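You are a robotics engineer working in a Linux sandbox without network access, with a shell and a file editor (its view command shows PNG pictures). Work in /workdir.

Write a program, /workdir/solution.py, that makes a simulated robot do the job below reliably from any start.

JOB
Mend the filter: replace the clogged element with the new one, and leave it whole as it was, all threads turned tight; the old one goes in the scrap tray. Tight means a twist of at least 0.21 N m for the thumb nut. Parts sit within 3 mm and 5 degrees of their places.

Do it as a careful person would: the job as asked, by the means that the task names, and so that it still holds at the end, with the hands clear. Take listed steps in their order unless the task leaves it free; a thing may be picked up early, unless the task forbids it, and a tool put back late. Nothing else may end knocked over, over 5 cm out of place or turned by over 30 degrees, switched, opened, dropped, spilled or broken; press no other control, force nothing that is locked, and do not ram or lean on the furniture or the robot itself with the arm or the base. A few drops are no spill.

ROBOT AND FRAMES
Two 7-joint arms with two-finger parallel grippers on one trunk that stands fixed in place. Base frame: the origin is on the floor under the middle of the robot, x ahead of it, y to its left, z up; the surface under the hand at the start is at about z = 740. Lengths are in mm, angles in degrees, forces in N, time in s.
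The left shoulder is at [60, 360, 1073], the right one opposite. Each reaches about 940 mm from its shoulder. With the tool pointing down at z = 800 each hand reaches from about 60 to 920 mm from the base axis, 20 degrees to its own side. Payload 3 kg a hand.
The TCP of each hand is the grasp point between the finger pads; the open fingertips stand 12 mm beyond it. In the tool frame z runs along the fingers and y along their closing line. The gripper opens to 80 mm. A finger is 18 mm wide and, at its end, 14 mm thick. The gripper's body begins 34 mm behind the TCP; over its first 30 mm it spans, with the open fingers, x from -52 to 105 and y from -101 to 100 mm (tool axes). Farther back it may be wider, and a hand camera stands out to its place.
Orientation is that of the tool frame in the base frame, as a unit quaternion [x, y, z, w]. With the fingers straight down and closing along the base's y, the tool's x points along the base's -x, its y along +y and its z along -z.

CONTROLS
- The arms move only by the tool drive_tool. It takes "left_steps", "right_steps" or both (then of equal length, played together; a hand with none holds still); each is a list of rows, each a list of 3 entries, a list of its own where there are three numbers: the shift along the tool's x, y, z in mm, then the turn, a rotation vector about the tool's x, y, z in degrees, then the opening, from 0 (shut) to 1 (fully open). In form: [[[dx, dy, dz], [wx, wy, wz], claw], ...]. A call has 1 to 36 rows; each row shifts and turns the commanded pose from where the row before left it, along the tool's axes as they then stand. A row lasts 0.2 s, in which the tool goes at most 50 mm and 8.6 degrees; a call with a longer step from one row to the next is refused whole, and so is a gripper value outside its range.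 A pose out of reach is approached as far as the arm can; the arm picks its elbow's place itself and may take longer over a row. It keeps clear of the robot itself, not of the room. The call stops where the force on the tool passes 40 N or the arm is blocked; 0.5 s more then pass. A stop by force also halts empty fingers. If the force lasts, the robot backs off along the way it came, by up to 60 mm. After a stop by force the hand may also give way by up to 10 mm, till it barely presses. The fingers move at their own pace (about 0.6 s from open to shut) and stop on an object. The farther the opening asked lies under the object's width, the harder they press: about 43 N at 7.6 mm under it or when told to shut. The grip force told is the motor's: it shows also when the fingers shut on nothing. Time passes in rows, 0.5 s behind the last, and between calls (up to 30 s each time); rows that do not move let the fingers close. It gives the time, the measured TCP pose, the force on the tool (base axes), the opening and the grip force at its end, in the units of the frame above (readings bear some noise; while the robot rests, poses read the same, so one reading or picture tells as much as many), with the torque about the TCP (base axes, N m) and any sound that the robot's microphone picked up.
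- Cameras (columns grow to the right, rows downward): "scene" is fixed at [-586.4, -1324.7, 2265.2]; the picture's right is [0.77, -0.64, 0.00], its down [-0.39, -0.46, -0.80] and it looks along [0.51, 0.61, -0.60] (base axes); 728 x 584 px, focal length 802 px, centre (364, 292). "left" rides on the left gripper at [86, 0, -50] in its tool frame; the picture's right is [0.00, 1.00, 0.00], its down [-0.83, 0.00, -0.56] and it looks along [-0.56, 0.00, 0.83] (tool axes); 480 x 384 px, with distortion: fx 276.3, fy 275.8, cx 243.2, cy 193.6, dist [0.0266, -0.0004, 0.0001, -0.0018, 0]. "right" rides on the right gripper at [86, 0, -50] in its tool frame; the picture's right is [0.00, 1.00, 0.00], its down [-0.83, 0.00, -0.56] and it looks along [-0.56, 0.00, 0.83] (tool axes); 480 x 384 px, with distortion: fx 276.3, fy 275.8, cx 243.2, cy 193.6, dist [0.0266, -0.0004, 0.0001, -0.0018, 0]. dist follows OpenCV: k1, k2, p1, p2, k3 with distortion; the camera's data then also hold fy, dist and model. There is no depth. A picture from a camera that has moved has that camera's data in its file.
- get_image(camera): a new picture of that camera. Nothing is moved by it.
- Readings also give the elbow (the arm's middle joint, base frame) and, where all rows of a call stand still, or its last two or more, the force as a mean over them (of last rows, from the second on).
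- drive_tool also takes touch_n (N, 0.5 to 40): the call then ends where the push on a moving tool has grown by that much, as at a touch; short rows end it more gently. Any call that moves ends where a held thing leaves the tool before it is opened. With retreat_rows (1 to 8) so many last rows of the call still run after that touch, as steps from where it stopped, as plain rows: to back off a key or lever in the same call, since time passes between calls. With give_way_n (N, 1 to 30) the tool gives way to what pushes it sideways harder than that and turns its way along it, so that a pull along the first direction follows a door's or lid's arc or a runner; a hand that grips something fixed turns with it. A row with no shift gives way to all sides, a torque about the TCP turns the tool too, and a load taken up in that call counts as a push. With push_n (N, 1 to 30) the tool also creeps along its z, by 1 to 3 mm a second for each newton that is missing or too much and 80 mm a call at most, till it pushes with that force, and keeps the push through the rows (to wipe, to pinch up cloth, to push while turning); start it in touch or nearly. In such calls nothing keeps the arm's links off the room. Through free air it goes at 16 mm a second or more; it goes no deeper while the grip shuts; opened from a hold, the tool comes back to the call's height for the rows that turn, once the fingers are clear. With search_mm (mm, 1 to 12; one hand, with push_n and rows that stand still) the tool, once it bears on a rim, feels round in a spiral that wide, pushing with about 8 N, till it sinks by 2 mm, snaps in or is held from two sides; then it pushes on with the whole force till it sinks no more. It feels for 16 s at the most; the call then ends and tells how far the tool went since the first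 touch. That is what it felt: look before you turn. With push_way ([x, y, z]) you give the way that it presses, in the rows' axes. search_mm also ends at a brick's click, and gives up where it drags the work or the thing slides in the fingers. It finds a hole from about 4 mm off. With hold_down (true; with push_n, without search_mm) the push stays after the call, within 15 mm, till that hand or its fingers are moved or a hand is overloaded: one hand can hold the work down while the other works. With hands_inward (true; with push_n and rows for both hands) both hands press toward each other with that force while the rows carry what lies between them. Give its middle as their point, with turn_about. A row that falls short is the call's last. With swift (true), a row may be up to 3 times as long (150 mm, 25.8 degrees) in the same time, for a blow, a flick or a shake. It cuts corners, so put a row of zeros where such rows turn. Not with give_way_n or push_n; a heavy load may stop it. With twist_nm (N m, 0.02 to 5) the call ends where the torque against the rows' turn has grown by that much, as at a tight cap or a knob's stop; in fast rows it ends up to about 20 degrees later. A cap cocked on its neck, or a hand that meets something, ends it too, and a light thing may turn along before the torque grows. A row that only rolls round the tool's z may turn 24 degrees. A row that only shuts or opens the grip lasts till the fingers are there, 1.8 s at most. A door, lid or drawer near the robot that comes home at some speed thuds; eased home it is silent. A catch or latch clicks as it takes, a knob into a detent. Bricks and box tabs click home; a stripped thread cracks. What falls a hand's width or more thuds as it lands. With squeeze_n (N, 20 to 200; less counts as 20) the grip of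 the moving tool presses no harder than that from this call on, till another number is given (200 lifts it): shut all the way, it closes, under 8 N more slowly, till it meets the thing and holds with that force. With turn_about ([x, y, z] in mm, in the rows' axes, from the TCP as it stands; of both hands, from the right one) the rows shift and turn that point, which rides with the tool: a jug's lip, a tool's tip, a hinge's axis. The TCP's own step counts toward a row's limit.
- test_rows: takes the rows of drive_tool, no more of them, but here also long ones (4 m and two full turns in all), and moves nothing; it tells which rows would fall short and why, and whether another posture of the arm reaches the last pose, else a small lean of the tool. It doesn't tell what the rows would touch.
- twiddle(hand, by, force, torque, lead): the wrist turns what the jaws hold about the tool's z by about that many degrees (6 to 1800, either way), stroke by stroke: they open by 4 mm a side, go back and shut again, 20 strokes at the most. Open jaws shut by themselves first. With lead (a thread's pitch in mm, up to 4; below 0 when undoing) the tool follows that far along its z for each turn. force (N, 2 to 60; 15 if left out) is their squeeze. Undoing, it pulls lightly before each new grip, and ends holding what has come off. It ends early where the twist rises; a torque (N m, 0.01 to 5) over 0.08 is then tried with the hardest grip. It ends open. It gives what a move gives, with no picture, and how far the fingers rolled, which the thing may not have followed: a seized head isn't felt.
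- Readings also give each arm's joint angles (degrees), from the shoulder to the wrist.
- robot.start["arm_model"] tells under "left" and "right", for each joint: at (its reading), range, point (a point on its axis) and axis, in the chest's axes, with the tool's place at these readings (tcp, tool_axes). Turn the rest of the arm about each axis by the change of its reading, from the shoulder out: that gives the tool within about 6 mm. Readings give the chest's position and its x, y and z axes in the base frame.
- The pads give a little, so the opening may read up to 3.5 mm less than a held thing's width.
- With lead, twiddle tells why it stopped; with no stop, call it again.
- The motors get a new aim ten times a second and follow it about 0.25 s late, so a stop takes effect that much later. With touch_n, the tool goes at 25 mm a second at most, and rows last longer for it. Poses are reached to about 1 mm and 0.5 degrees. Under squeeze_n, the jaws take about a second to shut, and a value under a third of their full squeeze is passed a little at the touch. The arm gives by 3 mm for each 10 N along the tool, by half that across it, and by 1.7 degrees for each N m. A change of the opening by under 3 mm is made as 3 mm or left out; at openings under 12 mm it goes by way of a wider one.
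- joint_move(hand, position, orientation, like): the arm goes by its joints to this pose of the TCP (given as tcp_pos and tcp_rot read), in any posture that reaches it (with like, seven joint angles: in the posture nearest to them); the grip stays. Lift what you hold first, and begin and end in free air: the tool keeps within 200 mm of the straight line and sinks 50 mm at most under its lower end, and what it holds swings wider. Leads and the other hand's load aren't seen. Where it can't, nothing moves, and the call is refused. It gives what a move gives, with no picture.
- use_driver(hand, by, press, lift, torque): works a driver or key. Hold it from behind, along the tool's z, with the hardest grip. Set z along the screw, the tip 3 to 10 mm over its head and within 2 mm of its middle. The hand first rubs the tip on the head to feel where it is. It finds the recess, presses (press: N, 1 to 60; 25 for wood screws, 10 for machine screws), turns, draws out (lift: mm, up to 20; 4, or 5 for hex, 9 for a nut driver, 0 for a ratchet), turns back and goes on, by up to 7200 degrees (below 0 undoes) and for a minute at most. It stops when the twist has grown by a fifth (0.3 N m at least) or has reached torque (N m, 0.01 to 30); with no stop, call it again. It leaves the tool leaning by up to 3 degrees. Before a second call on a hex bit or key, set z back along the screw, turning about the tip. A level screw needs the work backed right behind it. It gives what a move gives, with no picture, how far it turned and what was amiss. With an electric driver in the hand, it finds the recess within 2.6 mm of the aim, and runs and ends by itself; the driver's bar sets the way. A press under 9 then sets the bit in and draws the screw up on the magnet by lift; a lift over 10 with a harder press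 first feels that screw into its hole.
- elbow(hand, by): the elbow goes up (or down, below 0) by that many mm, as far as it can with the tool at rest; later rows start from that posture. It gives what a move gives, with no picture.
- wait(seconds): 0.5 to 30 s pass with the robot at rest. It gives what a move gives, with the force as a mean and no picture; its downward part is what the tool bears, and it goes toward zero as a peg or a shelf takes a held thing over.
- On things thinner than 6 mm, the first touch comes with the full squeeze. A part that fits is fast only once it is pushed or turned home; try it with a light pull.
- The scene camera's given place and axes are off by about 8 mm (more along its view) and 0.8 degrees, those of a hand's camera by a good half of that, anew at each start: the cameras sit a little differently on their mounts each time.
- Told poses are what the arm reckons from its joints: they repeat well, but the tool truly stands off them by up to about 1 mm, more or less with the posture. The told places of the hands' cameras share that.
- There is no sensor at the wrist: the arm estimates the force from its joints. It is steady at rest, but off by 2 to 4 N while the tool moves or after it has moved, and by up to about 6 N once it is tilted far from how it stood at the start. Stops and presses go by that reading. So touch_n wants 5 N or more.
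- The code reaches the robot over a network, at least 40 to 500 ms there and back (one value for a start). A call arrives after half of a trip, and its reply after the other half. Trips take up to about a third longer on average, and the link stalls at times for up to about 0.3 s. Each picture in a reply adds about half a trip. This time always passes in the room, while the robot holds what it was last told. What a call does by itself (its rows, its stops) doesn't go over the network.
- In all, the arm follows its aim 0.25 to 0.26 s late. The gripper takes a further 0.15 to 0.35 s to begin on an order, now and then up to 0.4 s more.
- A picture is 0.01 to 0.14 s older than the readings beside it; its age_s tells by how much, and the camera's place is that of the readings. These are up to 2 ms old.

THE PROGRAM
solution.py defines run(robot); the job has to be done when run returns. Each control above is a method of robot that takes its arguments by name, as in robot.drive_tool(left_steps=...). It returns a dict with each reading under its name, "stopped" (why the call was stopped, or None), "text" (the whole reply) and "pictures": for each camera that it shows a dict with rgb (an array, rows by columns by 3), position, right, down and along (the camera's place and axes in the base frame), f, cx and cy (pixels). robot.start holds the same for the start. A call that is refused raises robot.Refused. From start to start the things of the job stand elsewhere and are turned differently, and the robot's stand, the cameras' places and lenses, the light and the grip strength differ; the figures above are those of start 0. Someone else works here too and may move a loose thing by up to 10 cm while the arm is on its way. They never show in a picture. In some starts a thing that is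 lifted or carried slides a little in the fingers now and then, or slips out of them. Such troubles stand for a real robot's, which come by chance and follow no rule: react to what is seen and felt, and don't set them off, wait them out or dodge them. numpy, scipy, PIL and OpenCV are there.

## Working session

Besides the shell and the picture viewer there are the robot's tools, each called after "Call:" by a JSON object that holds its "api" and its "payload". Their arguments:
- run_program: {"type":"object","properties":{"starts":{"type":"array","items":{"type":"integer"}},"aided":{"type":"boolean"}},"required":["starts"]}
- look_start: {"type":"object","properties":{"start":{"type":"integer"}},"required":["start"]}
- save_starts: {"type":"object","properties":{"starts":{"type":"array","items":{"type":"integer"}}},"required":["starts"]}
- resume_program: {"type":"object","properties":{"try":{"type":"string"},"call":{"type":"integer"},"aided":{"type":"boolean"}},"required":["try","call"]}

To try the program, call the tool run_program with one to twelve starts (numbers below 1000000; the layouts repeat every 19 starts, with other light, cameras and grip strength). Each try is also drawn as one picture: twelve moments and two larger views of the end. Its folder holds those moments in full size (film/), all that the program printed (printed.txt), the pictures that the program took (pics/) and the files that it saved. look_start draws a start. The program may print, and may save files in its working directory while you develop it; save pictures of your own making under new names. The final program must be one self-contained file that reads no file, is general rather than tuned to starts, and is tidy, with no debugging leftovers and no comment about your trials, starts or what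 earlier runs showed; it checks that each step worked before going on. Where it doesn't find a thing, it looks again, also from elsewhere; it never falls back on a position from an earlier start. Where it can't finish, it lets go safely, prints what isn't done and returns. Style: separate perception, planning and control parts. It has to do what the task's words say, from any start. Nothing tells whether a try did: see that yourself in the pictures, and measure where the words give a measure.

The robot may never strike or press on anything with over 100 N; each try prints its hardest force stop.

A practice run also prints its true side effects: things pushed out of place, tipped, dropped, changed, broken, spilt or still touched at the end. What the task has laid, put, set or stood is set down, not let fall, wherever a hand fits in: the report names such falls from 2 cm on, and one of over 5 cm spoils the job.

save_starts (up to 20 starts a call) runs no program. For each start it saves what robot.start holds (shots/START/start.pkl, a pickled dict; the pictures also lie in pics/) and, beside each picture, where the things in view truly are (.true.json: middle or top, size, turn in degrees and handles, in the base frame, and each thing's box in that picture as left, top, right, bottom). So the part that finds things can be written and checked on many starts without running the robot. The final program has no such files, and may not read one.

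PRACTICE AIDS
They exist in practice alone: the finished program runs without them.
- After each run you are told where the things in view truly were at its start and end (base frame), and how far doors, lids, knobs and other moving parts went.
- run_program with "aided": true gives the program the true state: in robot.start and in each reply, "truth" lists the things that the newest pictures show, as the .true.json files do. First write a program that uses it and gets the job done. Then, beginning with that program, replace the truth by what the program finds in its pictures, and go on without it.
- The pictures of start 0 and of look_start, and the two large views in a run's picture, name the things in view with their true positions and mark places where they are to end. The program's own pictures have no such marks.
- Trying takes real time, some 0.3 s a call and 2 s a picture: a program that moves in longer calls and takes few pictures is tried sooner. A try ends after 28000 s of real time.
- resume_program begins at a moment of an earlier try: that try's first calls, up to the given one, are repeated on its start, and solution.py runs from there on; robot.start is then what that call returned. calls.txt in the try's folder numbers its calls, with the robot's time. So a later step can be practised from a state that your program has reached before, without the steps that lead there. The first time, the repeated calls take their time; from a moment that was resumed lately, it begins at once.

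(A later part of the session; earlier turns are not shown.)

```bash
cd /workdir && cat src/e_job.py
```

```text
# ---------------------------------------------------------------------------- the job

BENCH, ASIDE, IN_TRAY = "on the bench", "out of the way", "in the scrap tray"
ON_ROD, TIGHT = "on the filter", "screwed tight"
THREAD_START = ROD_TIP - 4
SEEN, SURE = 0.4, 0.6       # scores at which a fit is believed, and needs no further look
SURVEY = ((450, 200, 12), (450, -40, 12), (650, 80, 10), (650, -160, 10), (450, 420, 25), (430, 80, 30))
SIGHTINGS = ((40, 0, (10, 0, 135)), (40, 0, (0, 0, 45)), (85, 0, (20, 35, 75)), (85, 28, (-5, 0, 70)),
             (-10, 0, (20, -35, 75)), (-80, 0, (0, 0, 45)), (-110, 0, (0, 60, 170)),
             (-170, 0, (0, 20, 60)), (-170, 28, (-5, 0, 70)))
SWEEP = ((0, 0), (0, 300), (0, -250), (-200, 100), (0, 600), (200, 350), (-200, 450))


class Job:
    def __init__(self, robot):
        self.robot = robot
        self.arm = Arm(robot, "left")
        self.scene = Scene()
        self.plan = Planner(self.arm.chain, self.scene)
        self.mount, self.white, self.overview = Pose(np.zeros(3)), None, []
        self.load = None        # the held thing and its pose in the tool's frame
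        self.hints = {}         # the last pose of a thing that is not in the scene
        self.shoves = 0         # pushes in a row that haven't freed a thing
        self.left_to_do = [(NUT, BENCH), (COVER, BENCH), (RETAINER, BENCH), (OLD, IN_TRAY),
                           (NEW, ON_ROD), (RETAINER, ON_ROD), (COVER, ON_ROD), (NUT, TIGHT)]

    def mend(self):
        Arm(self.robot, "right").travel([Aim(np.array([280.0, -540.0, 1250.0]), -35)])
        self.find_filter()
        self.find_the_rest()
        for _ in range(40):
            thing, goal = self.left_to_do[0]
            try:
                if goal == TIGHT:
                    self.tighten()
                    return
                self.bring(thing, goal)
                self.left_to_do.pop(0)
            except Blocked as blocked:
                self.make_room(*blocked.args)
        raise Stuck("the parts keep getting in each other's way")

    def make_room(self, thing, others):
        """Plan to move other parts aside, and to put back those that were in their final places."""
        print(f"{thing.name}: blocked by the {' and the '.join(other.name for other in others)}")
        self.plan.blocked, pending = thing, [step[0] for step in self.left_to_do]
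        back = [(other, IN_TRAY if other is OLD else ON_ROD) for other in others[::-1] if other not in pending]
        self.left_to_do[:0] = [(part, ASIDE) for part in others + ([thing] if back else [])] + back

    # looking

    def look(self):
        return View(self.arm.picture(), self.arm.pose, self.arm.opening, self.mount, self.white)

    def go(self, aims, hover=0.0):
        """Go to the first aim that can be reached, or so far above it; tell which, or None."""
        for aim in aims:
            way = self.plan.route(self.arm.aim, self.arm.joints, aim.shifted(UP * hover), self.arm.jaws,
                                  self.load, aim)
            if way:
                self.arm.travel(way)
                return aim
        return None

    def straighten(self):
        """Undo the drift of the elbow, high above everything."""
        if self.arm.contorted:
            here = self.arm.aim
            high = here.at_least(self.scene.bench + (420 if self.load else 360))
            inward = high.at + unit((self.arm.chain.points[0] - high.at) * [1, 1, 0]) * 130
            tilt = here.tilt if self.load else 0
            if not self.go([Aim(high.at, here.yaw, tilt), Aim(inward, here.yaw, tilt)]):
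                self.arm.travel([high])
            self.arm.straighten()

    def look_at(self, target, distance, rolls):
        """Pictures of a point from several sides."""
        views, used = [], []
        self.straighten()
        for roll in rolls:
            try:
                if not self.go(self.plan.viewpoints(target, distance, roll, used)):
                    continue
            except OutOfReach as why:
                print(why)
            views.append(self.look())
            used.append(self.arm.aim.yaw)
        return views

    def find_filter(self):
        """Find the thumb nut, and by its hole the rod and the camera's true place on the hand."""
        for x, y, tilt in SURVEY:
            if self.go([Aim(np.array([x, y, 1190.0]), 0, tilt)]):
                self.overview.append(self.look())
            if len(self.overview) >= 2:
                fits = spatial_poses(NUT, self.overview[-3:], [600, 0, 910], (360, 400, 60), leans=[0])
                if fits and fits[0].score > SEEN and self.calibrate(fits[0].at):
                    return
        raise Stuck("the filter wasn't found")

    def calibrate(self, nut):
        sightings = []
        for roll, tilt, in_tool in SIGHTINGS:
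            aim = aim_to_see(nut + UP * NUT.height, in_tool, self.arm.chain.bearing(nut) + roll, tilt)
            if self.go([aim]):
                view = self.look()
                sight = sight_of_hole(view, nut)
                if sight is not None:
                    sightings.append((view, sight))
                elif not sightings:
                    return False
        if len(sightings) < 5:
            return False
        mount, nut, misfit = solve_mount(sightings, nut)
        if misfit > 0.6:
            return False
        rod = nut - UP * NUT.seat
        for view in self.overview:
            view.remount(mount)
        self.mount, self.white, self.scene.rod = mount, bench_colour(self.overview, rod), rod
        for view in self.overview:
            view.remount(mount, self.white)
        self.scene.places = {thing: Pose(rod + UP * thing.seat) for thing in (NUT, COVER, RETAINER, OLD, ROD)}
        return True

    def find_the_rest(self):
        rod, places = self.scene.rod, self.scene.places
        wanted = {LEAFLET: ([280, 0, 0], (220, 300), 16), TRAY: ([0, 0, 0], (300, 350), 10),
                  NEW: ([0, 0, 0], (300, 400), 5)}
        for shift, roll in (((0, 170, 0), 30), ((40, -120, 0), -30), ((0, 0, 0), -150), ((-150, 100, 0), 30)):
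            self.overview += self.look_at(rod + shift, 430, [roll])
            for thing, (offset, half, step) in list(wanted.items()):
                fits = resting_poses(thing, self.overview[-3:], rod + offset, half, thing.rests[:1], step)
                self.believe(thing, fits, places[thing].score if thing in places else SEEN)
                if thing in places and places[thing].score > SURE:
                    del wanted[thing]
            if not wanted:
                break
        places[FILTER_BASE] = pose_of_base(self.overview, rod)
        spots = grid(rod + [0, 120, 0], (220, 420, 0), 20)
        self.scene.bare = spots[bare_bench(self.overview, spots, 35)]
        if TRAY not in places:
            raise Stuck("the scrap tray wasn't found")
        if NEW not in places:
            self.hints[NEW] = Pose(rod)
            self.search(NEW)

    def believe(self, thing, fits, least=SEEN):
        """Enter the best fit that is good and possible in the scene; tell whether there was one.

        The nut looks the same from both ends, so it is taken to point as it last did."""
        fits = best_first(fit for fit in fits if fit.score > least and self.scene.possible(thing, fit))
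        if fits:
            last = self.scene.places.get(thing) or self.hints.get(thing)
            turned = thing is NUT and fits[0].axes[:, 2] @ last.axes[:, 2] < 0
            self.scene.places[thing] = thing.reversed(fits[0]) if turned else fits[0]
        return bool(fits)

    def see_again(self, thing, pose):
        """Check in a new picture that a thing is about where it should be, and note just where."""
        self.scene.places.pop(thing, None)
        self.hints[thing] = pose
        views = [self.look()]
        if gap_xy(pose.at, self.scene.rod) < 10 and pose.lean < 3 and thing.play < 1:
            fits = pose_on_rod(thing, views, self.scene.rod)
        else:
            fits = [pose_near(thing, pose, views)]
        if not self.believe(thing, fits, SEEN if pose.lean < 6 else 0.3):
            raise Setback("it isn't where it should be")
        return self.scene.places[thing]

    def has_moved(self, thing, views):
        """Note the new place of a thing that the views clearly show to have been moved."""
        pose = self.scene.places[thing]
        middle, stayed = thing.middle(pose), pose_near(thing, pose, views).score
        if stayed > SURE or not any(view.shows(middle) for view in views):
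            return False
        fits = resting_poses(thing, views, [*middle[:2], self.scene.bench], (120, 120), step=10 if thing is TRAY else 5)
        return self.believe(thing, [fit for fit in fits if gap_xy(thing.middle(fit), middle) > 10],
                            max(stayed + 0.15, 0.5))

    def candidates(self, thing, views, near, half):
        scene = self.scene
        fits = resting_poses(thing, views, [near[0], near[1], scene.bench], (half, half))
        if gap_xy(near, scene.places[TRAY].at) < half + 70:
            in_tray = resting_poses(thing, views, scene.places[TRAY].at + UP * TRAY_FLOOR, (65, 65))
            fits = [fit for fit in fits if not scene.over_tray(thing, fit)]
            fits += [fit for fit in in_tray if scene.over_tray(thing, fit)]
        if gap_xy(near, scene.rod) < half + 40:
            fits += pose_on_rod(thing, views, scene.rod)
        return fits

    def search(self, thing):
        """Look for a thing, first where it was last and then all over the bench, twice from other sides."""
        last = np.array([*thing.middle(self.hints[thing])[:2], self.scene.bench + 30])
        sweep = [(last, 330, 200)] + [(self.scene.rod + [x, y, 30], 430, 280) for x, y in SWEEP]
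        for rolls in ((30, -70), (-150, 80)):
            for centre, distance, half in sweep:
                if any(self.inspect(thing, near, rolls[::-1])
                       for near in self.suspects(thing, self.look_at(centre, distance, rolls), centre, half)):
                    return
        raise Stuck(f"the {thing.name} is lost")

    def suspects(self, thing, views, centre, half):
        """The two likeliest places of a thing in some wide views."""
        fits = [fit for view in views for fit in self.candidates(thing, [view], centre, half)]
        if len(views) > 1:
            fits += spatial_poses(thing, views, centre + UP * 60, (half, half, 90))
        places = []
        for fit in best_first(fits):
            middle = thing.middle(fit)
            if fit.score > 0.3 and self.scene.possible(thing, fit) and all(gap_xy(middle, p) > 50 for p in places):
                places.append(middle)
        return places[:2]

    def inspect(self, thing, near, rolls):
        """Settle from close views how a thing lies, and whether its fall has moved others."""
        views = self.look_at(near, 270, rolls)
        if len(views) < 2:
            return False
        fits = self.candidates(thing, views, near, 70)
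        for fit in spatial_poses(thing, views, near, (70, 70, 60)):
            fit.score -= 0.06
            fits.append(fit)
        if not self.believe(thing, fits):
            return False
        for other in self.scene.loose + [TRAY]:
            if other is not thing and (other is TRAY or not self.scene.in_tray(other)):
                self.has_moved(other, views)
        return True

    # handling

    def arrived(self, thing, goal):
        scene, pose = self.scene, self.scene.places[thing]
        if goal == IN_TRAY:
            return scene.in_tray(thing)
        height = pose.at[2] - scene.bench
        if goal == BENCH:
            return pose.lean < 3 and height < 3 and not scene.in_tray(thing)
        highest = THREAD_START + 2 if thing is NUT else thing.seat + 2.2
        return scene.around_rod(thing) and gap_xy(pose.at, scene.rod) < 2 and pose.lean < 4 and height < highest

    def bring(self, thing, goal):
        """Take a thing to its goal, whatever happens to it on the way, and see that it is there.

        It goes by way of the bench if it has toppled, or if its hold doesn't serve at the goal.
        If it has fallen into its final place, it is set down there anew."""
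        put = {IN_TRAY: self.put_in_tray, ON_ROD: self.put_on_rod}.get(goal, self.put_on_bench)
        tries, moved, fell = 0, False, False
        for _ in range(24):
            try:
                if not self.load:
                    if thing not in self.scene.places:
                        self.search(thing)
                    anew = fell and goal != BENCH and self.plan.approach(thing, self.arm.aim, self.arm.joints)
                    if (moved if goal == ASIDE else self.arrived(thing, goal)) and not anew:
                        return
                    toppled = self.scene.places[thing].lean > 6
                    tries = 0 if toppled and goal != IN_TRAY else 2
                    self.pick(thing)
                    moved, fell = True, False
                tries -= 1
                if tries < 0 or not put(thing):
                    if not self.put_on_bench(thing):
                        raise Setback("there is no room to set it down")
                    self.scene.places.pop(thing, None)
            except Setback as why:
                print(f"{thing.name}: {why}")
                fell = bool(self.load) and not self.arm.gripped
                self.back_off(thing)
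        raise Stuck(f"the {thing.name} couldn't be put {goal}")

    def back_off(self, thing):
        """After a setback: rise, and forget the thing's place unless it is still held."""
        for _ in range(3):
            try:
                if not (self.load and self.arm.gripped):
                    if self.load:
                        self.hints[thing], self.load = self.arm.pose @ self.load[1], None
                    elif thing in self.scene.places:
                        self.hints[thing] = self.scene.places.pop(thing)
                    self.arm.open(max(self.arm.jaws, self.arm.opening + 8, thing.width + 12))
                level = self.scene.bench + ROD_TIP + 30 + (thing.grip if self.load else 0)
                self.arm.travel([self.arm.aim.at_least(level)], 15)
                self.straighten()
                return
            except Setback as why:
                print(f"{thing.name}: {why}")

    def approach(self, thing):
        """Bring the open jaws around a thing; tell which grasp that is."""
        arm, plan = self.arm, self.plan
        self.straighten()
        found = plan.approach(thing, arm.aim, arm.joints)
        if not found:
            plan.failed = []
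            if not self.scene.around_rod(thing):
                self.free(thing)
            raise Setback("the hand can't get at it there")
        grasp, aim, arm.jaws, way = found
        arm.travel(way)
        plan.failed.append(aim)
        self.descend(thing, grasp.pose, aim)
        return grasp

    def free(self, thing):
        """Push a thing out of a tight place; where that doesn't help, have others moved."""
        arm = self.arm
        self.shoves += 1
        found = self.shoves % 4 and self.plan.shove(thing, arm.aim, arm.joints)
        if not found:
            others = self.plan.in_the_way(thing, arm.aim, arm.joints)
            if others:
                raise Blocked(thing, others)
            return
        way, aim, push = found
        arm.open(0)
        arm.travel(way)
        if not arm.feel(aim, 10):
            arm.feel(aim.shifted(push), 20)
            self.scene.places[thing] = self.scene.places[thing].shifted((arm.pose.at - aim.at) * [1, 1, 0])
            arm.feel(arm.aim.shifted(-5 * unit(push)), 20)
        arm.rise(70)

    def descend(self, thing, pose, aim):
        seen = self.see_again(thing, pose)
        grip = UP * grip_of(thing, pose)[0]
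        shift = seen.place(grip) - pose.place(grip)
        if np.linalg.norm(shift) > 3 and gap_xy(self.see_again(thing, seen).at, seen.at) > 1.5:
            raise Setback("it is moving")
        aim = aim.shifted(shift)
        self.arm.travel([aim.shifted(UP * 45)])
        if self.arm.feel(aim, 10) and self.arm.pose.at[2] > aim.at[2] + 3:
            raise Setback("the hand met something on its way down")

    def pick(self, thing):
        arm, scene = self.arm, self.scene
        grasp = self.approach(thing)
        on_rod = scene.around_rod(thing)
        held = centred(arm.pose.inverse() @ scene.places[thing])
        if thing is NUT and on_rod:
            self.unscrew()
        arm.close(grasp.width, grasp.slack)
        if arm.feel(arm.aim.shifted(UP * 5), 20):
            raise Setback("it is held fast")
        self.load, self.plan.failed, self.shoves = (thing, held), [], 0
        if thing is self.plan.blocked:
            self.plan.blocked = None
        del scene.places[thing]
        foot = (arm.pose @ held).at[2] - scene.bench
        arm.rise(max(ROD_TIP + 30 - foot, 20) if on_rod else 35, 15 if on_rod else 25)

    def unscrew(self):
        for _ in range(6):
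            stop = self.arm.twiddle(by=-1800, force=30, lead=-1.0)
            if "come off" in stop:
                return
            if stop:
                break
        raise Setback("it hasn't come off")

    def check_hold(self, foot, aim):
        """Look how the held thing sits in the fingers; the aim that then stands it on a point."""
        thing, held = self.load
        self.load = (thing, pose_in_hand(thing, held, self.look()))
        return aim_to_stand(*self.load, foot, aim.yaw, aim.tilt)

    def let_go(self, rise):
        """Open and rise; tell where the thing should now be."""
        (thing, held), arm = self.load, self.arm
        pose = arm.pose @ held
        self.hints[thing], self.load = pose, None
        arm.open(arm.opening + 14)
        arm.rise(rise)
        return pose

    def set_down(self, thing, foot, aim):
        aim = self.check_hold(foot, aim)
        self.arm.travel([aim.shifted(UP * 35)])
        if not self.arm.feel(aim.shifted(-UP * 12)):
            raise Setback("nothing bears it")
        pose = self.let_go(75)
        if pose.lean < 25:
            self.see_again(thing, Pose(np.array([pose.at[0], pose.at[1], foot[2]])))

    def put_on_bench(self, thing):
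        for aim, spot in self.plan.set_downs(thing, self.load[1], self.arm.opening + 14, self.arm.aim.yaw):
            if self.go([aim], 35):
                self.set_down(thing, spot, aim)
                return True
        return False

    def put_in_tray(self, thing):
        for _ in range(3):
            floor = self.scene.places[TRAY].at + UP * TRAY_FLOOR
            aims = self.plan.deliveries(thing, self.load[1], floor, self.arm.aim.tilt)
            aim = self.go(self.plan.ranked(aims, self.arm.opening + 14, self.scene.cloud(), self.arm.aim.yaw), 70)
            if not aim:
                return False
            if not self.has_moved(TRAY, [self.look()]):
                self.set_down(thing, floor, aim)
                self.has_moved(TRAY, [self.look()])
                return True
        raise Setback("the tray doesn't stay in its place")

    def put_on_rod(self, thing):
        arm, held = self.arm, self.load[1]
        tilt, seat = upright_tilt(held), self.scene.rod + UP * (THREAD_START if thing is NUT else thing.seat)
        if not thing.rod_tilts[0] <= tilt <= thing.rod_tilts[1]:
            return False
        hover = self.scene.bench + ROD_TIP + 30 - seat[2]
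        aims = self.plan.deliveries(thing, held, seat, tilt, (-50, 95) if thing is NUT else ROLL_RANGE)
        aim = self.go(self.plan.ranked(aims, arm.opening + 14, self.plan.obstacles(True), arm.aim.yaw), hover)
        if not aim:
            return False
        aim = self.check_hold(seat, aim)
        arm.travel([aim.shifted(UP * (hover - 10))])
        for _ in range(3):
            arm.feel(Aim(np.array([*arm.aim.at[:2], aim.at[2] - 6]), aim.yaw, aim.tilt))
            if arm.pose.at[2] - aim.at[2] > 1.8:
                arm.feel_for_hole()
            if arm.pose.at[2] - aim.at[2] <= 1.8:
                break
        proud = arm.pose.at[2] - aim.at[2]
        if proud > 25:
            raise Setback("it doesn't go onto the rod")
        if thing is NUT and proud < -3.5:
            print(f"{NUT.name}: it slides over the thread, so it is upside down")
            self.load = (NUT, NUT.reversed(self.load[1]))
            arm.rise(hover - proud, 10)
            return False
        if thing is NUT:
            arm.roll(120, 8, push_n=5, push_way=arm.down_in_tool(), twist_nm=0.5)
            if not arm.feel(arm.aim.shifted(UP * 7), 6):
                raise Setback("its thread hasn't caught")
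        pose = self.let_go(max(70, self.scene.bench + ROD_TIP + 30 - arm.pose.at[2]))
        if proud <= 1.8:
            self.see_again(thing, Pose(np.array([pose.at[0], pose.at[1], seat[2]])))
        return True

    def screw_down(self):
        for _ in range(6):
            stop = self.arm.twiddle(by=1800, force=20, lead=1.0, torque=0.3)
            if "twist" in stop:
                return
            if stop:
                break
        raise Setback("it isn't down yet")

    def tighten(self):
        """Screw the nut down, prove the twist with a slow stroke, and see that it is as low as before."""
        arm = self.arm
        for _ in range(5):
            try:
                self.bring(NUT, ON_ROD)
                self.approach(NUT)
                self.screw_down()
                arm.open(NUT.width + 14)
                if arm.aim.yaw - arm.chain.bearing(arm.aim.at) < ROLL_RANGE[0] + 40:
                    arm.roll(-72, 8)
                arm.close(NUT.width)
                tight = arm.roll(25, 0.7, twist_nm=0.45)
                arm.open(NUT.width + 14)
                arm.rise(70)
                height = self.see_again(NUT, self.scene.places[NUT]).at[2] - self.scene.bench
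                if tight and height > NUT.seat + 2:
                    raise Stuck("the nut is tight, but higher than it was")
                if tight:
                    return
            except Setback as why:
                print(f"{NUT.name}: {why}")
                self.back_off(NUT)
        raise Stuck("the nut didn't get tight")

    def leave(self):
        """Set down what is still held, open the jaws and lift the hand clear."""
        if self.load and self.arm.gripped:
            try:
                if not self.put_on_bench(self.load[0]):
                    self.arm.feel(Aim(np.array([*self.arm.aim.at[:2], self.scene.bench]),
                                      self.arm.aim.yaw, self.arm.aim.tilt))
            except Setback as why:
                print(why)
        self.arm.open(self.arm.opening + 14)
        if self.scene.rod is not None:
            self.arm.travel([self.arm.aim.at_least(self.scene.bench + ROD_TIP + 150)])


def run(robot):
    job = Job(robot)
    try:
        job.mend()
        print("The filter is mended, and the clogged element is in the scrap tray.")
    except (Stuck, Setback) as why:
        print(f"Stopped: {why}. Not done: {', '.join(f'{thing.name} {goal}' for thing, goal in job.left_to_do)}.")
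    try:
        job.leave()
    except Setback as why:
        print(f"The hand isn't clear: {why}")
```

```bash
cd /workdir && cat src/b_see.py
```

```text
# ------------------------------------------------------------------------- perception

class View:
    """A picture of the hand camera, with the camera's place and maps of each tint."""

    def __init__(self, picture, tool, opening, mount, white=None):
        self.picture, self.tool, self.opening = picture, tool, opening
        self.told = Pose(np.array(picture["position"], float),
                         np.array([picture["right"], picture["down"], picture["along"]], float).T)
        self.white = np.median(picture["rgb"].reshape(-1, 3), axis=0) + 1.0
        self.remount(mount, white)

    def remount(self, mount, white=None):
        self.camera = self.told @ mount
        self.white = self.white if white is None else white
        self.maps = {}

    def project(self, points):
        local = (points - self.camera.at) @ self.camera.axes
        depth = np.where(local[..., 2] > 5, local[..., 2], np.nan)
        x, y = local[..., 0] / depth, local[..., 1] / depth
        pic = self.picture
        k1, k2, p1, p2, k3 = pic.get("dist", (0,) * 5)
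        r2 = x * x + y * y
        gain = np.where(r2 < 4, 1 + r2 * (k1 + r2 * (k2 + r2 * k3)), np.nan)
        u = x * gain + 2 * p1 * x * y + p2 * (r2 + 2 * x * x)
        v = y * gain + 2 * p2 * x * y + p1 * (r2 + 2 * y * y)
        return np.stack([pic["f"] * u + pic["cx"], pic.get("fy", pic["f"]) * v + pic["cy"]], axis=-1)

    def fingers(self):
        mask = np.zeros(self.picture["rgb"].shape[:2], np.uint8)
        half = self.opening / 2
        for side in (-1, 1):
            corners = [[x, side * (half + y), z] for x in (-10, 10)
                       for y, z in ((-1, 12), (15, 12), (-1, -20), (26, -20))]
            outline = np.nan_to_num(self.project(self.tool.place(corners))).astype(np.int32)
            cv2.fillConvexPoly(mask, cv2.convexHull(outline), 1)
        return mask > 0

    def tint(self, name, blur):
        """How much each pixel has of a tint, in steps of a clear edge; NaN on the fingers."""
        if (name, blur) not in self.maps:
            rgb = cv2.GaussianBlur(self.picture["rgb"].astype(np.float32) + 1, (0, 0), blur) / self.white
            r, g, b = np.moveaxis(rgb, 2, 0)
            values = {
                "blue": lambda: np.maximum(b - r, 0) / 0.2,
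                "orange": lambda: np.maximum(np.minimum(r - 1.5 * g + 0.5 * b, 2 * (g - b)), 0) / 0.12,
                "brass": lambda: np.maximum(np.log(g / b) - 0.2, 0) / 0.2,
                "red": lambda: np.maximum(r - g, 0) / 0.15,
                "dark": lambda: (1.5 * np.log(rgb.min(axis=2)) - 2.5 * np.log(rgb.max(axis=2))) / 0.3,
                "light": lambda: np.log(rgb.max(axis=2)) / 0.2,
                "clear": lambda: np.clip(np.log(b / r), -0.05, 0.2) / 0.06,
                "cream": lambda: np.clip(np.log(r / b), -0.02, 0.05) / 0.04 + np.maximum(np.log(g), -0.15) / 0.12,
            }[name]()
            self.maps[name, blur] = np.where(self.fingers(), np.nan, values).astype(np.float32)
        return self.maps[name, blur]

    def shows(self, point):
        return bool(np.isfinite(self.sample("light", self.project(point[None]))[0]))

    def sample(self, name, pixels, blur=0.7):
        flat = np.nan_to_num(pixels, nan=-9).astype(np.float32).reshape(-1, 2)
        rows = np.resize(flat, (len(flat) // 1024 + 1, 1024, 2))
        values = cv2.remap(self.tint(name, blur), rows, None, cv2.INTER_LINEAR, borderValue=np.nan)
        return values.ravel()[:len(flat)].reshape(pixels.shape[:-1])


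def outline(piece, at, axes, view):
    """Points on a piece's outline for many poses: places, outward normals and weights."""
    eye = np.einsum("hji,hj->hi", axes, view.camera.at - at)[:, None]
    count, ring = len(at), piece.ring
    along = unit(np.roll(ring, -1, axis=0) - np.roll(ring, 1, axis=0))
    facing = ((eye[..., :2] - ring) * np.c_[along[:, 1], -along[:, 0]]).sum(axis=-1) > 0
    points, tangents, shown = [], [], []
    for z, face in ((piece.high, eye[..., 2] > piece.high), (piece.low, eye[..., 2] < piece.low)):
        points.append(np.broadcast_to(np.c_[ring, np.full(len(ring), z)], (count, len(ring), 3)))
        tangents.append(np.c_[along, np.zeros(len(ring))])
        shown.append(np.broadcast_to(face, facing.shape) if piece.hollow else facing != face)
    if not piece.hollow:
        heights = np.arange(piece.low + 3, piece.high, 6.0)
        for shift in (-1, 1):
            flank = ring[np.argmax(facing & ~np.roll(facing, shift, axis=1), axis=1)]
            points.append(np.c_[flank, np.zeros(count)][:, None] + heights[:, None] * UP)
            tangents.append(np.tile(UP, (len(heights), 1)))
            shown.append(np.repeat(facing.any(axis=1)[:, None], len(heights), axis=1))
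    points = np.concatenate(points, axis=1)
    normals = np.cross(np.vstack(tangents), unit(points - eye))
    weights = np.concatenate(shown, axis=1) * np.linalg.norm(normals, axis=-1)
    inner = points * UP if piece.hollow else UP * (piece.low + piece.high) / 2
    outward = np.sign((normals * (points - inner)).sum(axis=-1, keepdims=True))
    normals = unit(normals) * (-outward if piece.hollow else outward)
    into_base = axes.transpose(0, 2, 1)
    return points @ into_base + at[:, None], normals @ into_base, weights


def contrast(view, piece, points, normals, offsets, span):
    """The fall of the piece's tint across its outline, at each offset along the normals."""
    pixels = view.project(points)
    per_mm = view.project(points + normals) - pixels
    half = np.maximum(span, 1.2 / np.maximum(np.linalg.norm(per_mm, axis=-1), 1e-6))[..., None]
    inner, outer = (view.sample(piece.tint, pixels[..., None, :] + per_mm[..., None, :] * shift[..., None],
                                1.5 if span > 2.5 else 0.7) for shift in (offsets - half, offsets + half))
    return np.abs(inner - outer) if piece.tint == "light" else inner - outer


def agreement(pieces, at, axes, views, span):
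    """For many poses, how well the outlines lie on edges of their tint: 1 at best."""
    found, seen, whole = np.zeros((3, len(at)))
    for view in views:
        for piece in pieces:
            points, normals, weights = outline(piece, at, axes, view)
            fall = contrast(view, piece, points, normals, np.zeros(1), span)[..., 0]
            found += (weights * np.tanh(np.nan_to_num(fall))).sum(axis=1)
            seen += (weights * np.isfinite(fall)).sum(axis=1)
            whole += weights.sum(axis=1) / len(views)
    return found / np.maximum(seen, 0.5 * whole + 1e-6)


def refine(pieces, pose, views, slack, reaches, frame=np.eye(3), pivot=0.0):
    """Draw a pose onto the nearest edges. slack: how far it may shift and turn in the frame's axes."""
    into_frame = np.kron(np.eye(2), frame.T)
    stiffness = into_frame.T @ np.diag(1 / np.r_[slack[:3], np.radians(slack[3:])] ** 2) @ into_frame
    moved = np.zeros(6)
    for reach in reaches:
        centre, offsets = pose.place(UP * pivot), np.linspace(-reach, reach, 17)
        rows, misses, trusts = [], [], []
        for view in views:
            for piece in pieces:
                points, normals, weights = (a[0] for a in outline(piece, pose.at[None], pose.axes[None], view))
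                fall = contrast(view, piece, points, normals, offsets, reach / 4)
                fall = np.where(np.isfinite(fall).all(axis=1, keepdims=True), fall, 0)
                peak = np.maximum(fall.max(axis=1), 1e-6)
                top = np.maximum(fall - 0.7 * peak[:, None], 0) + 1e-12
                rows.append(np.c_[normals, np.cross(points - centre, normals)])
                misses.append(top @ offsets / top.sum(axis=1))
                trusts.append(weights * np.tanh(peak) ** 2)
        rows, misses, trusts = np.vstack(rows), np.concatenate(misses), np.concatenate(trusts)
        step = np.zeros(6)
        for _ in range(4):
            weighted = rows.T * trusts / (1 + ((misses - rows @ step) / (reach / 3)) ** 2)
            step = np.linalg.solve(weighted @ rows + stiffness, weighted @ misses - stiffness @ moved)
        moved += step
        spin = Rotation.from_rotvec(step[3:]).as_matrix()
        pose = Pose(centre + step[:3] + spin @ (pose.at - centre), spin @ pose.axes)
    pose.score = float(agreement(pieces, pose.at[None], pose.axes[None], views, reaches[-1] / 2)[0])
    return pose


def best_few(pieces, at, axes, views, span, count=3):
    """The best of many trial poses, none close to a better one."""
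    scores = np.concatenate([agreement(pieces, at[i:i + 1000], axes[i:i + 1000], views, span)
                             for i in range(0, len(at), 1000)] + [[]])
    chosen = []
    while len(chosen) < count and len(scores) and scores.max() > 0.1:
        i = int(scores.argmax())
        chosen.append(Pose(at[i], axes[i], scores[i]))
        scores[np.linalg.norm(at - at[i], axis=1) < 3 * span] = -1
    return chosen


def grid(centre, half, step):
    ranges = [c + step * np.arange(-(h // step), h // step + 1) for c, h in zip(centre, half)]
    return np.stack(np.meshgrid(*ranges), axis=-1).reshape(-1, len(centre))


def probe(piece, axes):
    """From the foot to a point that shows from above and has the piece's tint, for many poses."""
    axis = axes[..., 2]
    return axis * (piece.low + piece.high) / 2 + (UP - axis * axis[..., 2:]) * piece.ring.max()


def tinted(piece, points, views, least=1):
    """Which points have a piece's tint in most of the views that show them."""
    values = np.array([view.sample(piece.tint, view.project(points), 2.5) for view in views])
    return (values > 0.5).sum(axis=0) >= np.maximum(np.isfinite(values).sum(axis=0) / 2, least)


def best_first(fits):
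    return sorted(fits, key=lambda fit: -fit.score)


def resting_poses(thing, views, centre, half, rests=None, step=5.0):
    """Fits of a thing that rests on the level of centre, within half of it; best first."""
    spots, fits = grid(centre, (*half, 0), step), []
    for lean, height in rests or thing.rests:
        pieces, round_about = thing.look(lean), lean % 180 == 0 and thing is not TRAY
        turns = np.array([turn("z", yaw) @ turn("y", lean) for yaw in ([0] if round_about else thing.yaws)])
        axes = np.repeat(turns, len(spots), axis=0)
        shown = probe(pieces[0], axes)
        at = np.tile(spots, (len(turns), 1)) + UP * height - shown * [1, 1, 0]
        keep = slice(None) if thing is LEAFLET else tinted(pieces[0], at + shown, views)
        slack = (30, 30, 0.1, 0.1, 0.1, 20) if lean % 180 == 0 else (30, 30, 0.3, 1, 1, 20)
        fits += [refine(pieces, trial, views, slack, np.geomspace(1.5 * step, 0.3 * step, 5), pivot=thing.height / 2)
                 for trial in best_few(pieces, at[keep], axes[keep], views, 0.8 * step)]
    return best_first(fits)


def spatial_poses(thing, views, centre, half, leans=range(0, 181, 20), step=6.0):
    """Fits of a thing anywhere in a box, from two views or more; best first."""
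    spots, trials = grid(centre, half, step), []
    spots = spots[tinted(thing.pieces[0], spots, views, 2)]
    for lean in leans:
        pieces = thing.look(lean)
        turns = np.array([turn("z", yaw) @ turn("y", lean)
                          for yaw in np.arange(0, 360, 22 / max(np.sin(np.radians(lean)), 0.05))])
        axes = np.repeat(turns, len(spots), axis=0)
        at = np.tile(spots, (len(turns), 1)) - probe(pieces[0], axes)
        keep = np.random.default_rng(0).permutation(len(at))[:20000 // len(leans)]
        trials += best_few(pieces, at[keep], axes[keep], views, step, count=6)
    slack = (30, 30, 30) + (30 if any(leans) else 0.1,) * 3
    return best_first(refine(thing.look(trial.lean), trial, views, slack, np.geomspace(2 * step, 1.5, 7),
                             pivot=thing.height / 2) for trial in best_first(trials)[:8])


def pose_near(thing, pose, views):
    """The fit of a thing that is within a few mm of a pose."""
    slack = (8, 8, 0.1, 0.1, 0.1, 5) if pose.lean < 1 else (8, 8, 1, 2, 2, 10)
    return refine(thing.look(pose.lean), pose, views, slack, (8, 5, 3, 2, 1.5), pivot=thing.height / 2)


def pose_of_base(views, rod):
    axes = np.array([turn("z", yaw) for yaw in FILTER_BASE.yaws])
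    scores = agreement(FILTER_BASE.pieces[:3], np.tile(rod, (len(axes), 1)), axes, views, 3.0)
    return Pose(rod, axes[scores.argmax()], scores.max())


def pose_on_rod(thing, views, rod):
    """The best fit of a thing that stands around the rod, seated or higher."""
    heights = np.arange(thing.seat - 2, ROD_TIP + 2, 2.0)
    at, axes = rod + heights[:, None] * UP, np.tile(np.eye(3), (len(heights), 1, 1))
    slack = (thing.play, thing.play, 4, 0.1, 0.1, 0.1)
    pieces = thing.pieces[:1] if thing is COVER else thing.pieces
    fits = [refine(pieces, trial, views, slack, (5, 3, 2, 1.5)) for trial in best_few(pieces, at, axes, views, 2.0)]
    return best_first(fits)


def pose_in_hand(thing, held, view):
    """A held thing's pose in the tool's frame: the one believed, unless it is seen to have slid down."""
    believed = view.tool @ held
    pieces, slack = thing.look(believed.lean), (0.5, 0.5, 0.5, 0.1, 0.1, 0.1)
    slides = [way * length for length in np.arange(0, 30, 1.5) for way in (-UP, view.tool.axes[:, 2])]
    scores = np.array([refine(pieces, Pose(believed.at + slide, believed.axes), [view], slack, (1.5,)).score
                       for slide in slides])
    best = int(scores.argmax())
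    slid = scores[best] > max(0.3, scores[:4].max() + 0.08)
    return view.tool.inverse() @ Pose(believed.at + slides[best] * slid, believed.axes, scores[best * slid])


def sight_of_hole(view, nut):
    """The direction, in the camera's axes, to the middle of the nut's hole; None if unclear."""
    for fit in resting_poses(NUT, [view], nut, (27, 27), NUT.rests[:1], step=3)[:1]:
        fit = refine(NUT.pieces, fit, [view], (5, 5, 5, 0.1, 0.1, 0.1), (3, 2))
        hole = refine([NUT_HOLE], fit, [view], (3, 3, 0.1, 0.1, 0.1, 0.1), (2.5, 1.5, 1.2))
        if fit.score > 0.4 and hole.score > 0.45:
            return unit(view.camera.inverse().place(hole.place(UP * NUT.height)))
    return None


def solve_mount(sightings, nut):
    """From sights of the nut's hole: the camera's error on its mount, the nut's foot, the misfit."""
    def mount(x):
        return Pose(x[3:6], Rotation.from_rotvec(np.radians(x[6:])).as_matrix())

    def misfits(x):
        return np.concatenate([np.cross((view.told @ mount(x)).inverse().place(x[:3] + UP * NUT.height), sight)
                               for view, sight in sightings])

    x = least_squares(lambda x: np.r_[misfits(x) / 0.25, x[3:6] / 5, x[6:] / 0.5],
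                      np.r_[nut, np.zeros(6)], loss="soft_l1").x
    return mount(x), x[:3], float(np.sqrt(np.mean(misfits(x) ** 2)))


def bench_colour(views, rod):
    points = np.vstack([np.c_[circle(radius), np.zeros(32)] for radius in (120, 160, 200)]) + rod
    colours = []
    for view in views:
        pixels = np.nan_to_num(view.project(points), nan=-1).astype(int)
        rgb = view.picture["rgb"]
        pixels = pixels[((pixels >= 0) & (pixels < rgb.shape[1::-1])).all(axis=1)]
        colours.append(rgb[pixels[:, 1], pixels[:, 0]])
    return np.median(np.vstack(colours), axis=0) + 1.0


def bare_bench(views, spots, radius):
    """Which spots lie, in some view, amid plain bench."""
    disc = np.vstack([np.c_[circle(r, 24), np.zeros(24)] for r in np.linspace(0, radius, 6)])
    bare = np.zeros(len(spots), bool)
    for view in views:
        pixels = view.project(spots[:, None] + disc)
        light, hue = view.sample("light", pixels, 2.5), view.sample("clear", pixels, 2.5)
        bare |= (np.ptp(light, axis=1) < 1.2) & (np.ptp(hue, axis=1) < 0.9) & (light.min(axis=1) > -2.5)
    return bare
```

```bash
cd /workdir && grep -n "cover" runs/025_start24/log.txt | sed -n 1,60p | cut -c1-260; cat dev/mock2.py | head -80; cat dev/wrap.py | head -120
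```

```text
60:BRING cover on the bench
61:APPROACH cover
66:  believe cover True [-0.  -0.1 40. ] lean 0 0.94  [(0.94, 0), (0.94, 0), (0.1, 0)]
72:PUT_ON_BENCH cover
75:  inhand cover d [-0. -0.  0.] tilt 0.0->0.0 0.60 
81:  believe cover True [-19.9 239.5   0. ] lean 0 0.67  [(0.67, 0)]
166:BRING cover on the filter
167:APPROACH cover
170:  believe cover True [-19.9 239.6   0. ] lean 0 0.68  [(0.68, 0)]
176:PRINT cover: it slipped out of the fingers
179:SEARCH cover
184:INSPECT cover
189:  believe cover True [-25.6 254.1  39.8] lean 90 0.58  [(0.58, 90), (0.58, 90), (0.55, 90), (0.54, 90)]
190:FOUND cover [-85. 260.  40.] lean 90 head 174 0.58 
191:APPROACH cover
192:FREE cover
199:PRINT cover: the hand can't get at it there
202:SEARCH cover
207:INSPECT cover
212:  believe cover True [ -2.4 261.2  40.2] lean 90 0.58  [(0.58, 90), (0.58, 90), (0.54, 91), (0.53, 90)]
213:FOUND cover [-62. 267.  40.] lean 90 head 175 0.58 
214:APPROACH cover
215:FREE cover
222:PRINT cover: the hand can't get at it there
225:SEARCH cover
230:INSPECT cover
235:  believe cover False [(0.18, 27), (0.17, 49), (0.17, 0), (0.17, 155)] None
236:INSPECT cover
241:  believe cover False [(0.14, 0), (0.11, 140), (0.11, 91), (0.1, 0)] None
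246:INSPECT cover
247:INSPECT cover
252:INSPECT cover
257:  believe cover False [(0.21, 23), (0.2, 132), (0.18, 26), (0.16, 0)] None
262:INSPECT cover
263:INSPECT cover
268:  believe cover False [(0.18, 22), (0.16, 0), (0.15, 0), (0.15, 0)] None
277:INSPECT cover
284:  believe cover True [ 34.  768.2  40.1] lean 90 0.42  [(0.42, 90), (0.42, 91), (0.42, 91), (0.37, 90)]
285:FOUND cover [-26. 768.  40.] lean 90 head -180 0.42 
286:APPROACH cover
289:  believe cover True [ 33.  767.8  40.6] lean 90 0.50  [(0.5, 90)]
295:PUT_ON_BENCH cover
298:  inhand cover d [-4.9 -0.   3.5] tilt 55.0->55.0 0.87 
304:  believe cover True [-20.  400.2   0. ] lean 0 0.83  [(0.83, 0)]
305:SEARCH cover
310:INSPECT cover
315:  believe cover True [-20.5 400.5  -0. ] lean 0 0.72  [(0.72, 0), (0.72, 0), (0.67, 0), (0.66, 0)]
317:FOUND cover [-20. 400.  60.] lean 0 head 113 0.72 
318:APPROACH cover
321:  believe cover True [-20.4 400.3   0. ] lean 0 0.66  [(0.66, 0)]
327:PUT_ON_ROD cover
330:  inhand cover d [0. 0. 0.] tilt 0.1->0.1 0.50 
336:  believe cover True [-0.  -0.2 39.4] lean 0 0.93  [(0.93, 0), (0.15, 0), (0.12, 0)]
import sys; ARG=sys.argv[1:]
exec(open('dev/mock.py').read().split("if __name__")[0])
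import builtins
def settle(t,p,scene):
    m=t.middle(p); z=scene.bench+(4 if scene.over_tray(t,p) else 0); tip={NUT:58,RETAINER:68,COVER:30}.get(t,35)
    if p.lean<tip or (t in(NUT,OLD,NEW) and p.lean>180-tip): return Pose(np.array([m[0],m[1],z]))
    lean,h=t.rests[1] if p.lean<170 else t.rests[-1]
    R=turn('z',np.degrees(np.arctan2(p.axes[1,2],p.axes[0,2])))@turn('y',lean); a=m-R[:,2]*t.height/2
    return Pose(np.array([a[0],a[1],z+h]),R)
def case(seed,only=None):
    rng=np.random.default_rng(seed); n=seed%19
    steps=[0,1,2,3,4,5,6,7]; k=int(rng.choice(only or steps)); info=[]
    def edit(j,r):
        bring=j.bring; st={'done':False}
        true={}; cnt=[0]
        j.dropped=lambda t:true[t]
        bo=j.back_off
        def back(t):
            if t in j.scene.places: true[t]=j.scene.places[t]
            cnt[0]+=1; j.out.append('SH%s'%(t.middle(true[t])-j.scene.rod)[:2].round().tolist())
            if cnt[0]>5: raise Stuck('unreachable')
            bo(t)
        j.back_off=back
        def b(t,goal):
            if not st['done'] and len(j.left_to_do)==8-k:
                st['done']=True; sc=j.scene; sc.places.pop(t); cl=sc.cloud()
                while 1:
                    lean,h=t.rests[rng.integers(len(t.rests))] if rng.random()<.4 else t.rests[1]
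                    R=turn('z',rng.uniform(0,360))@turn('y',lean); a=rng.uniform(0,2*np.pi); d=rng.uniform(55,190)
                    m=sc.rod+d*np.array([np.cos(a),np.sin(a),0]); p=Pose(m-R[:,2]*t.height/2*[1,1,0]+UP*h,R)
                    if sc.over_tray(t,p): p.at[2]+=4
                    own=p.inverse().place(cl); dist=np.maximum(np.hypot(own[:,0],own[:,1])-t.radius,np.abs(own[:,2]-t.height/2)-t.height/2)
                    if dist.min()>1 and sc.possible(t,p) and m[0]>sc.rod[0]-130 and m[1]>sc.rod[1]-230: break
                sc.places[t]=p; info.append((k,t.name,(m-sc.rod)[:2].round().tolist(),lean,round(np.degrees(np.arctan2(R[1,2],R[0,2])))))
                j.out.append('@@')
            return bring(t,goal)
        j.bring=b
        lg=j.let_go
        def let_go(rise):
            t=j.load[0]; p=lg(rise); true[t]=settle(t,p,j.scene); return p
        j.let_go=let_go
    LOG.clear(); mock(n,edit); s=' '.join(LOG); res=LOG[-1]
    toks=res.split(); cnt=res.count('>')
    builtins.print(seed,'OK' if ' ok ' in res else 'FAIL',*info,'carries',cnt,toks[toks.index('jm')+2],'|',[x[-30:] for x in LOG[:-1] if x!='||' and 'get at' not in x][:3],'shoves',res.count('SH['), '' if ' ok ' in res and cnt<11 else (res[:60] if 'FAIL' in res else '')+' '+res.split('@@')[-1][:int(ARG[2]) if len(ARG)>2 else 0],flush=True)
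import re
LOG=[]
def print(*a): LOG.append(' '.join(map(str,a)))
for seed in range(int(ARG[0]),int(ARG[1])): case(seed)


# ================= development wrapper
import pickle as _pk, time as _tm, traceback as _tb, builtins as _bi
np.set_printoptions(precision=1, suppress=True, linewidth=200)
_LOG = open('log.txt', 'w'); _REC = []; _J = {'v': 1}; _CALLS = []
def _log(*a): _bi.print(*a, file=_LOG, flush=True)
def print(*a):
    _log('PRINT', *a)
    if str(a[0]).startswith(('Stopped', 'The ')): _bi.print(*a)
_call = Arm.call
def _c(self, control, **kw):
    s = _call(self, control, **kw); r = self.reply; _J['n'] = _J.get('n', 0) + 1
    o = {k: v for k, v in kw.items() if not k.endswith('steps') and k not in ('push_way', 'hand')}
    ex = [x for x in r['text'].split('\n') if not x.startswith(('left', 'right_', 'chest', 'time', 'stopped'))]
    y = self.pose.axes; _CALLS.append(dict(n=_J['n'], control=control, kw=kw, at=self.pose.at, axes=y, q=self.joints, side=self.side))
    _log('  #%d t%.1f' % (_J['n'], r['time']), control[:5], len(kw.get(self.side + '_steps', [])), o or '', self.pose.at, 'y%.0f t%.0f' % (np.degrees(np.arctan2(-y[0, 1], y[1, 1])), np.degrees(np.arctan2(y[2, 0], -y[2, 2]))), 'e', self.pose.at - self.told.at, 'F', self.reading('force'), 'o', self.opening, 'j', self.joints.round().astype(int).tolist() if _J.get('v') else int(self.joints[6]),
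         s.replace('(left hand): ', '').replace("the force on the tool changed by as much as was asked; the commanded pose now lies on the row's line, as far along as the tool got", 'TOUCH').replace('; the commanded pose is now the measured one', '')[:170], *ex)
    return s
Arm.call = _c
def _pic(self):
    g = self.robot.get_image(camera=self.side); _J['n'] = _J.get('n', 0) + 1
    _J['truth'] = {t['name']: t for t in g.get('truth') or [] if 'centre' in t}
    return g['pictures'][self.side]
Arm.picture = _pic
_NM = {'thumb nut': 'thumb nut', 'cover': 'filter cover', 'retainer': 'element retainer'}
def _tr(thing, pose):
    t = _J.get('truth', {}).get(_NM.get(thing.name, thing.name))
    return '' if not t else 'ERR %s tilt %s' % (thing.middle(pose) - t['centre'], t['tilt'])
_look = Job.look
def _l(self):
    v = _look(self); _J['job'] = self
    _REC.append(dict(n=_J['n'], pic={k: x for k, x in v.picture.items() if k != 'rgb'}, tool=(v.tool.at, v.tool.axes), opening=v.opening, truth=_J['truth']))
    _log('  #%d look' % _J['n']); return v
Job.look = _l
_bel = Job.believe
def _b(self, thing, fits, least=SEEN):
    ok = _bel(self, thing, fits, least); p = self.scene.places.get(thing)
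    _log('  believe', thing.name, ok, *([p.at - self.scene.rod, 'lean %.0f' % p.lean, '%.2f' % p.score, _tr(thing, p)] if ok else []), [(round(f.score, 2), round(f.lean)) for f in sorted(fits, key=lambda f: -f.score)[:4]], *([] if ok else [_J['truth'].get(_NM.get(thing.name, thing.name))]))
    return ok
Job.believe = _b
_pih = pose_in_hand
def pose_in_hand(thing, held, view):
    r = _pih(thing, held, view)
    _log('  inhand', thing.name, 'd', r.at - held.at, 'tilt %.1f->%.1f' % (upright_tilt(held), upright_tilt(r)), '%.2f' % r.score, _tr(thing, view.tool @ r)); return r
_sm = solve_mount
def solve_mount(s, nut):
    r = _sm(s, nut); _log('  mount', len(s), r[0].at, r[1], '%.2f' % r[2], 'first', nut); return r
def _wrap(name):
    f = getattr(Job, name)
    def g(self, *a):
        _log(name.upper(), *[getattr(x, 'name', x) for x in a if isinstance(x, (Thing, str))]); return f(self, *a)
    setattr(Job, name, g)
for _n in ('bring', 'search', 'inspect', 'approach', 'put_on_rod', 'put_on_bench', 'put_in_tray', 'free', 'tighten', 'leave'): _wrap(_n)
_run = run
def run(robot):
    try: _run(robot)
    except Exception: _log(_tb.format_exc()); raise
    finally:
        j = _J.get('job')
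        _pk.dump(dict(rec=_REC, calls=_CALLS, start={k: v for k, v in robot.start.items() if k != 'pictures'}, mount=j and (j.mount.at, j.mount.axes), white=j and j.white, rod=j and j.scene.rod), open('rec.pkl', 'wb'))
```

```bash
cd /workdir && sed -n 186,235p runs/025_start24/log.txt | cut -c1-230; ls runs/025_start24/pics | sed -n 30,70p | tr '\n' ' '
```

```text
  #137 look
  #138 t408.2 drive 13  [334.3 167.7 977.1] y-7 t0 e [ 0.1  0.1 -0.6] F [1.2 2.7 0.8] o 42.5 j [16, -32, 22, 163, 15, 48, 17] 
  #139 look
  believe cover True [-25.6 254.1  39.8] lean 90 0.58  [(0.58, 90), (0.58, 90), (0.55, 90), (0.54, 90)]
FOUND cover [-85. 260.  40.] lean 90 head 174 0.58 
APPROACH cover
FREE cover
  #140 t424.6 drive 2  [334.5 167.6 977.3] y-7 t0 e [ 0.3 -0.  -0.3] F [1.  2.6 0.7] o 0.0 j [16, -32, 22, 163, 15, 48, 17] 
  #141 t428.7 drive 17  [293.1 139.2 838. ] y-130 t40 e [-0.3 -0.2  0.4] F [ 0.5  1.4 -0.5] o 0.0 j [27, 3, 31, 158, -56, 50, -23] 
  #142 t432.3 drive 15 {'touch_n': 10} [293.5 139.2 767.6] y-130 t40 e [ 0.1 -0.2 -0. ] F [ 0.3 -1.9  0. ] o 0.0 j [28, 20, 26, 153, -71, 51, -9] 
  #143 t434.6 drive 8 {'touch_n': 20} [332.1 150.  767.9] y-130 t40 e [0.1 0.2 0.3] F [0.6 0.9 0.3] o 0.0 j [26, 20, 23, 151, -75, 50, -12] 
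  #144 t435.7 drive 2 {'touch_n': 20} [327.4 147.9 768.2] y-130 t40 e [ 0.2 -0.6  0.5] F [ 1.5  1.4 -1.6] o 0.0 j [26, 20, 23, 151, -74, 50, -12] 
  #145 t436.9 drive 3  [327.1 148.2 837.2] y-130 t40 e [-0.1 -0.2 -0.6] F [ 1.8  1.1 -1.3] o 0.0 j [24, 5, 27, 156, -60, 49, -25] 
PRINT cover: the hand can't get at it there
  #146 t438.4 drive 2  [327.  148.2 837.2] y-130 t40 e [-0.2 -0.1 -0.5] F [ 1.7  0.9 -1.2] o 41.8 j [24, 5, 27, 156, -60, 49, -25] 
  #147 t440.7 drive 8  [327.2 148.2 950.9] y-130 t40 e [ 0.  -0.1  0.3] F [ 0.8  0.6 -1.7] o 41.8 j [29, -19, 26, 159, -38, 55, -50] 
SEARCH cover
  #148 t444.8 drive 17  [ 345.7  176.1 1020.9] y-3 t-0 e [ 0.6  0.5 -0.1] F [1.8 2.5 1.9] o 41.8 j [14, -36, 19, 159, 13, 56, 19] 
  #149 look
  #150 t448.4 drive 13  [ 427.3  240.3 1021.3] y-101 t0 e [0.  0.5 0.3] F [ 0.   0.7 -0.8] o 41.8 j [26, -25, -8, 152, -4, 53, -80] 
  #151 look
INSPECT cover
  #152 t454.5 drive 2  [407.3 208.7 977.7] y-102 t0 e [ 0.2  0.  -0. ] F [-0.3  1.8  1.2] o 41.8 j [28, -22, -5, 156, -3, 45, -76] 
  #153 look
  #154 t458.1 drive 13  [357.8 172.7 977.4] y-4 t-0 e [ 0.3  0.7 -0.3] F [1.7 3.1 1.1] o 41.8 j [16, -28, 17, 161, 11, 46, 20] 
  #155 look
  believe cover True [ -2.4 261.2  40.2] lean 90 0.58  [(0.58, 90), (0.58, 90), (0.54, 91), (0.53, 90)]
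FOUND cover [-62. 267.  40.] lean 90 head 175 0.58 
APPROACH cover
FREE cover
  #156 t469.2 drive 2  [357.8 172.6 977.5] y-4 t-0 e [ 0.2  0.5 -0.2] F [2.  2.7 1.1] o 0.0 j [16, -28, 17, 161, 11, 46, 20] 
  #157 t473.5 drive 18  [313.1 167.4 838.1] y-142 t40 e [-0.6 -0.7  0.5] F [ 3.1  2.4 -1.8] o 0.0 j [25, -1, 25, 164, -72, 42, -26] 
  #158 t477.1 drive 15 {'touch_n': 10} [313.8 168.2 767.6] y-141 t40 e [ 0.1  0.1 -0. ] F [ 1.4  1.5 -1.3] o 0.0 j [26, 17, 22, 157, -88, 46, -10] 
  #159 t479.4 drive 8 {'touch_n': 20} [353.3 168.9 767.5] y-141 t40 e [-0.4  0.8 -0.1] F [-2.1 -1.4 -2.5] o 0.0 j [24, 19, 19, 154, -90, 45, -13] 
  #160 t480.3 drive 1 {'touch_n': 20} [348.6 168.7 767.5] y-141 t40 e [-0.   0.4 -0.1] F [ 0.2  0.  -1.2] o 0.0 j [24, 19, 20, 154, -90, 45, -13] 
  #161 t481.5 drive 3  [348.3 169.2 837.6] y-141 t40 e [-0.3  0.8  0. ] F [ 2.2  0.4 -0.9] o 0.0 j [23, 2, 22, 160, -76, 42, -28] 
PRINT cover: the hand can't get at it there
  #162 t483.2 drive 2  [348.3 169.1 837.4] y-141 t40 e [-0.2  0.5 -0.2] F [ 1.8  0.  -0.4] o 41.8 j [23, 2, 22, 160, -76, 42, -28] 
  #163 t485.5 drive 8  [348.9 168.3 950.7] y-141 t40 e [ 0.4 -0.4  0.1] F [ 0.9  1.3 -1.4] o 41.8 j [29, -23, 19, 165, -48, 45, -57] 
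SEARCH cover
  #164 t490.1 drive 19  [ 370.3  171.4 1021.2] y-1 t-0 e [1.2 0.3 0.2] F [0.8 1.7 1.1] o 41.8 j [16, -31, 16, 156, 10, 54, 22] 
  #165 look
  #166 t493.6 drive 13  [ 450.   237.  1021.1] y-100 t-0 e [0.  0.  0.1] F [0.  1.5 0.5] o 41.8 j [26, -21, -9, 148, -4, 52, -80] 
  #167 look
INSPECT cover
  #168 t500.3 drive 5  [ 511.8   99.1 1127.6] y-107 t0 e [ 0.5  0.1 -0. ] F [0.  1.9 0.4] o 41.8 j [32, -6, -2, 118, 0, 69, -77] 
  #169 look
  #170 t503.9 drive 13  [ 459.1   66.6 1127.4] y-9 t-0 e [ 0.4 -0.  -0.2] F [ 3.4  1.6 -0.1] o 41.8 j [28, -11, 8, 123, 2, 68, 26] 
  #171 look
  believe cover False [(0.18, 27), (0.17, 49), (0.17, 0), (0.17, 155)] None
030_left.png 033_left.json 033_left.png 036_left.json 036_left.png 041_left.json 041_left.png 054_left.json 054_left.png 058_left.json 058_left.png 063_left.json 063_left.png 071_left.json 071_left.png 076_left.json 076_left.png 078_left.json 078_left.png 086_left.json 086_left.png 090_left.json 090_left.png 093_left.json 093_left.png 102_left.json 102_left.png 103_left.json 103_left.png 108_left.json 108_left.png 109_left.json 109_left.png 111_left.json 111_left.png 119_left.json 119_left.png 124_left.json 124_left.png 127_left.json 127_left.png 
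```

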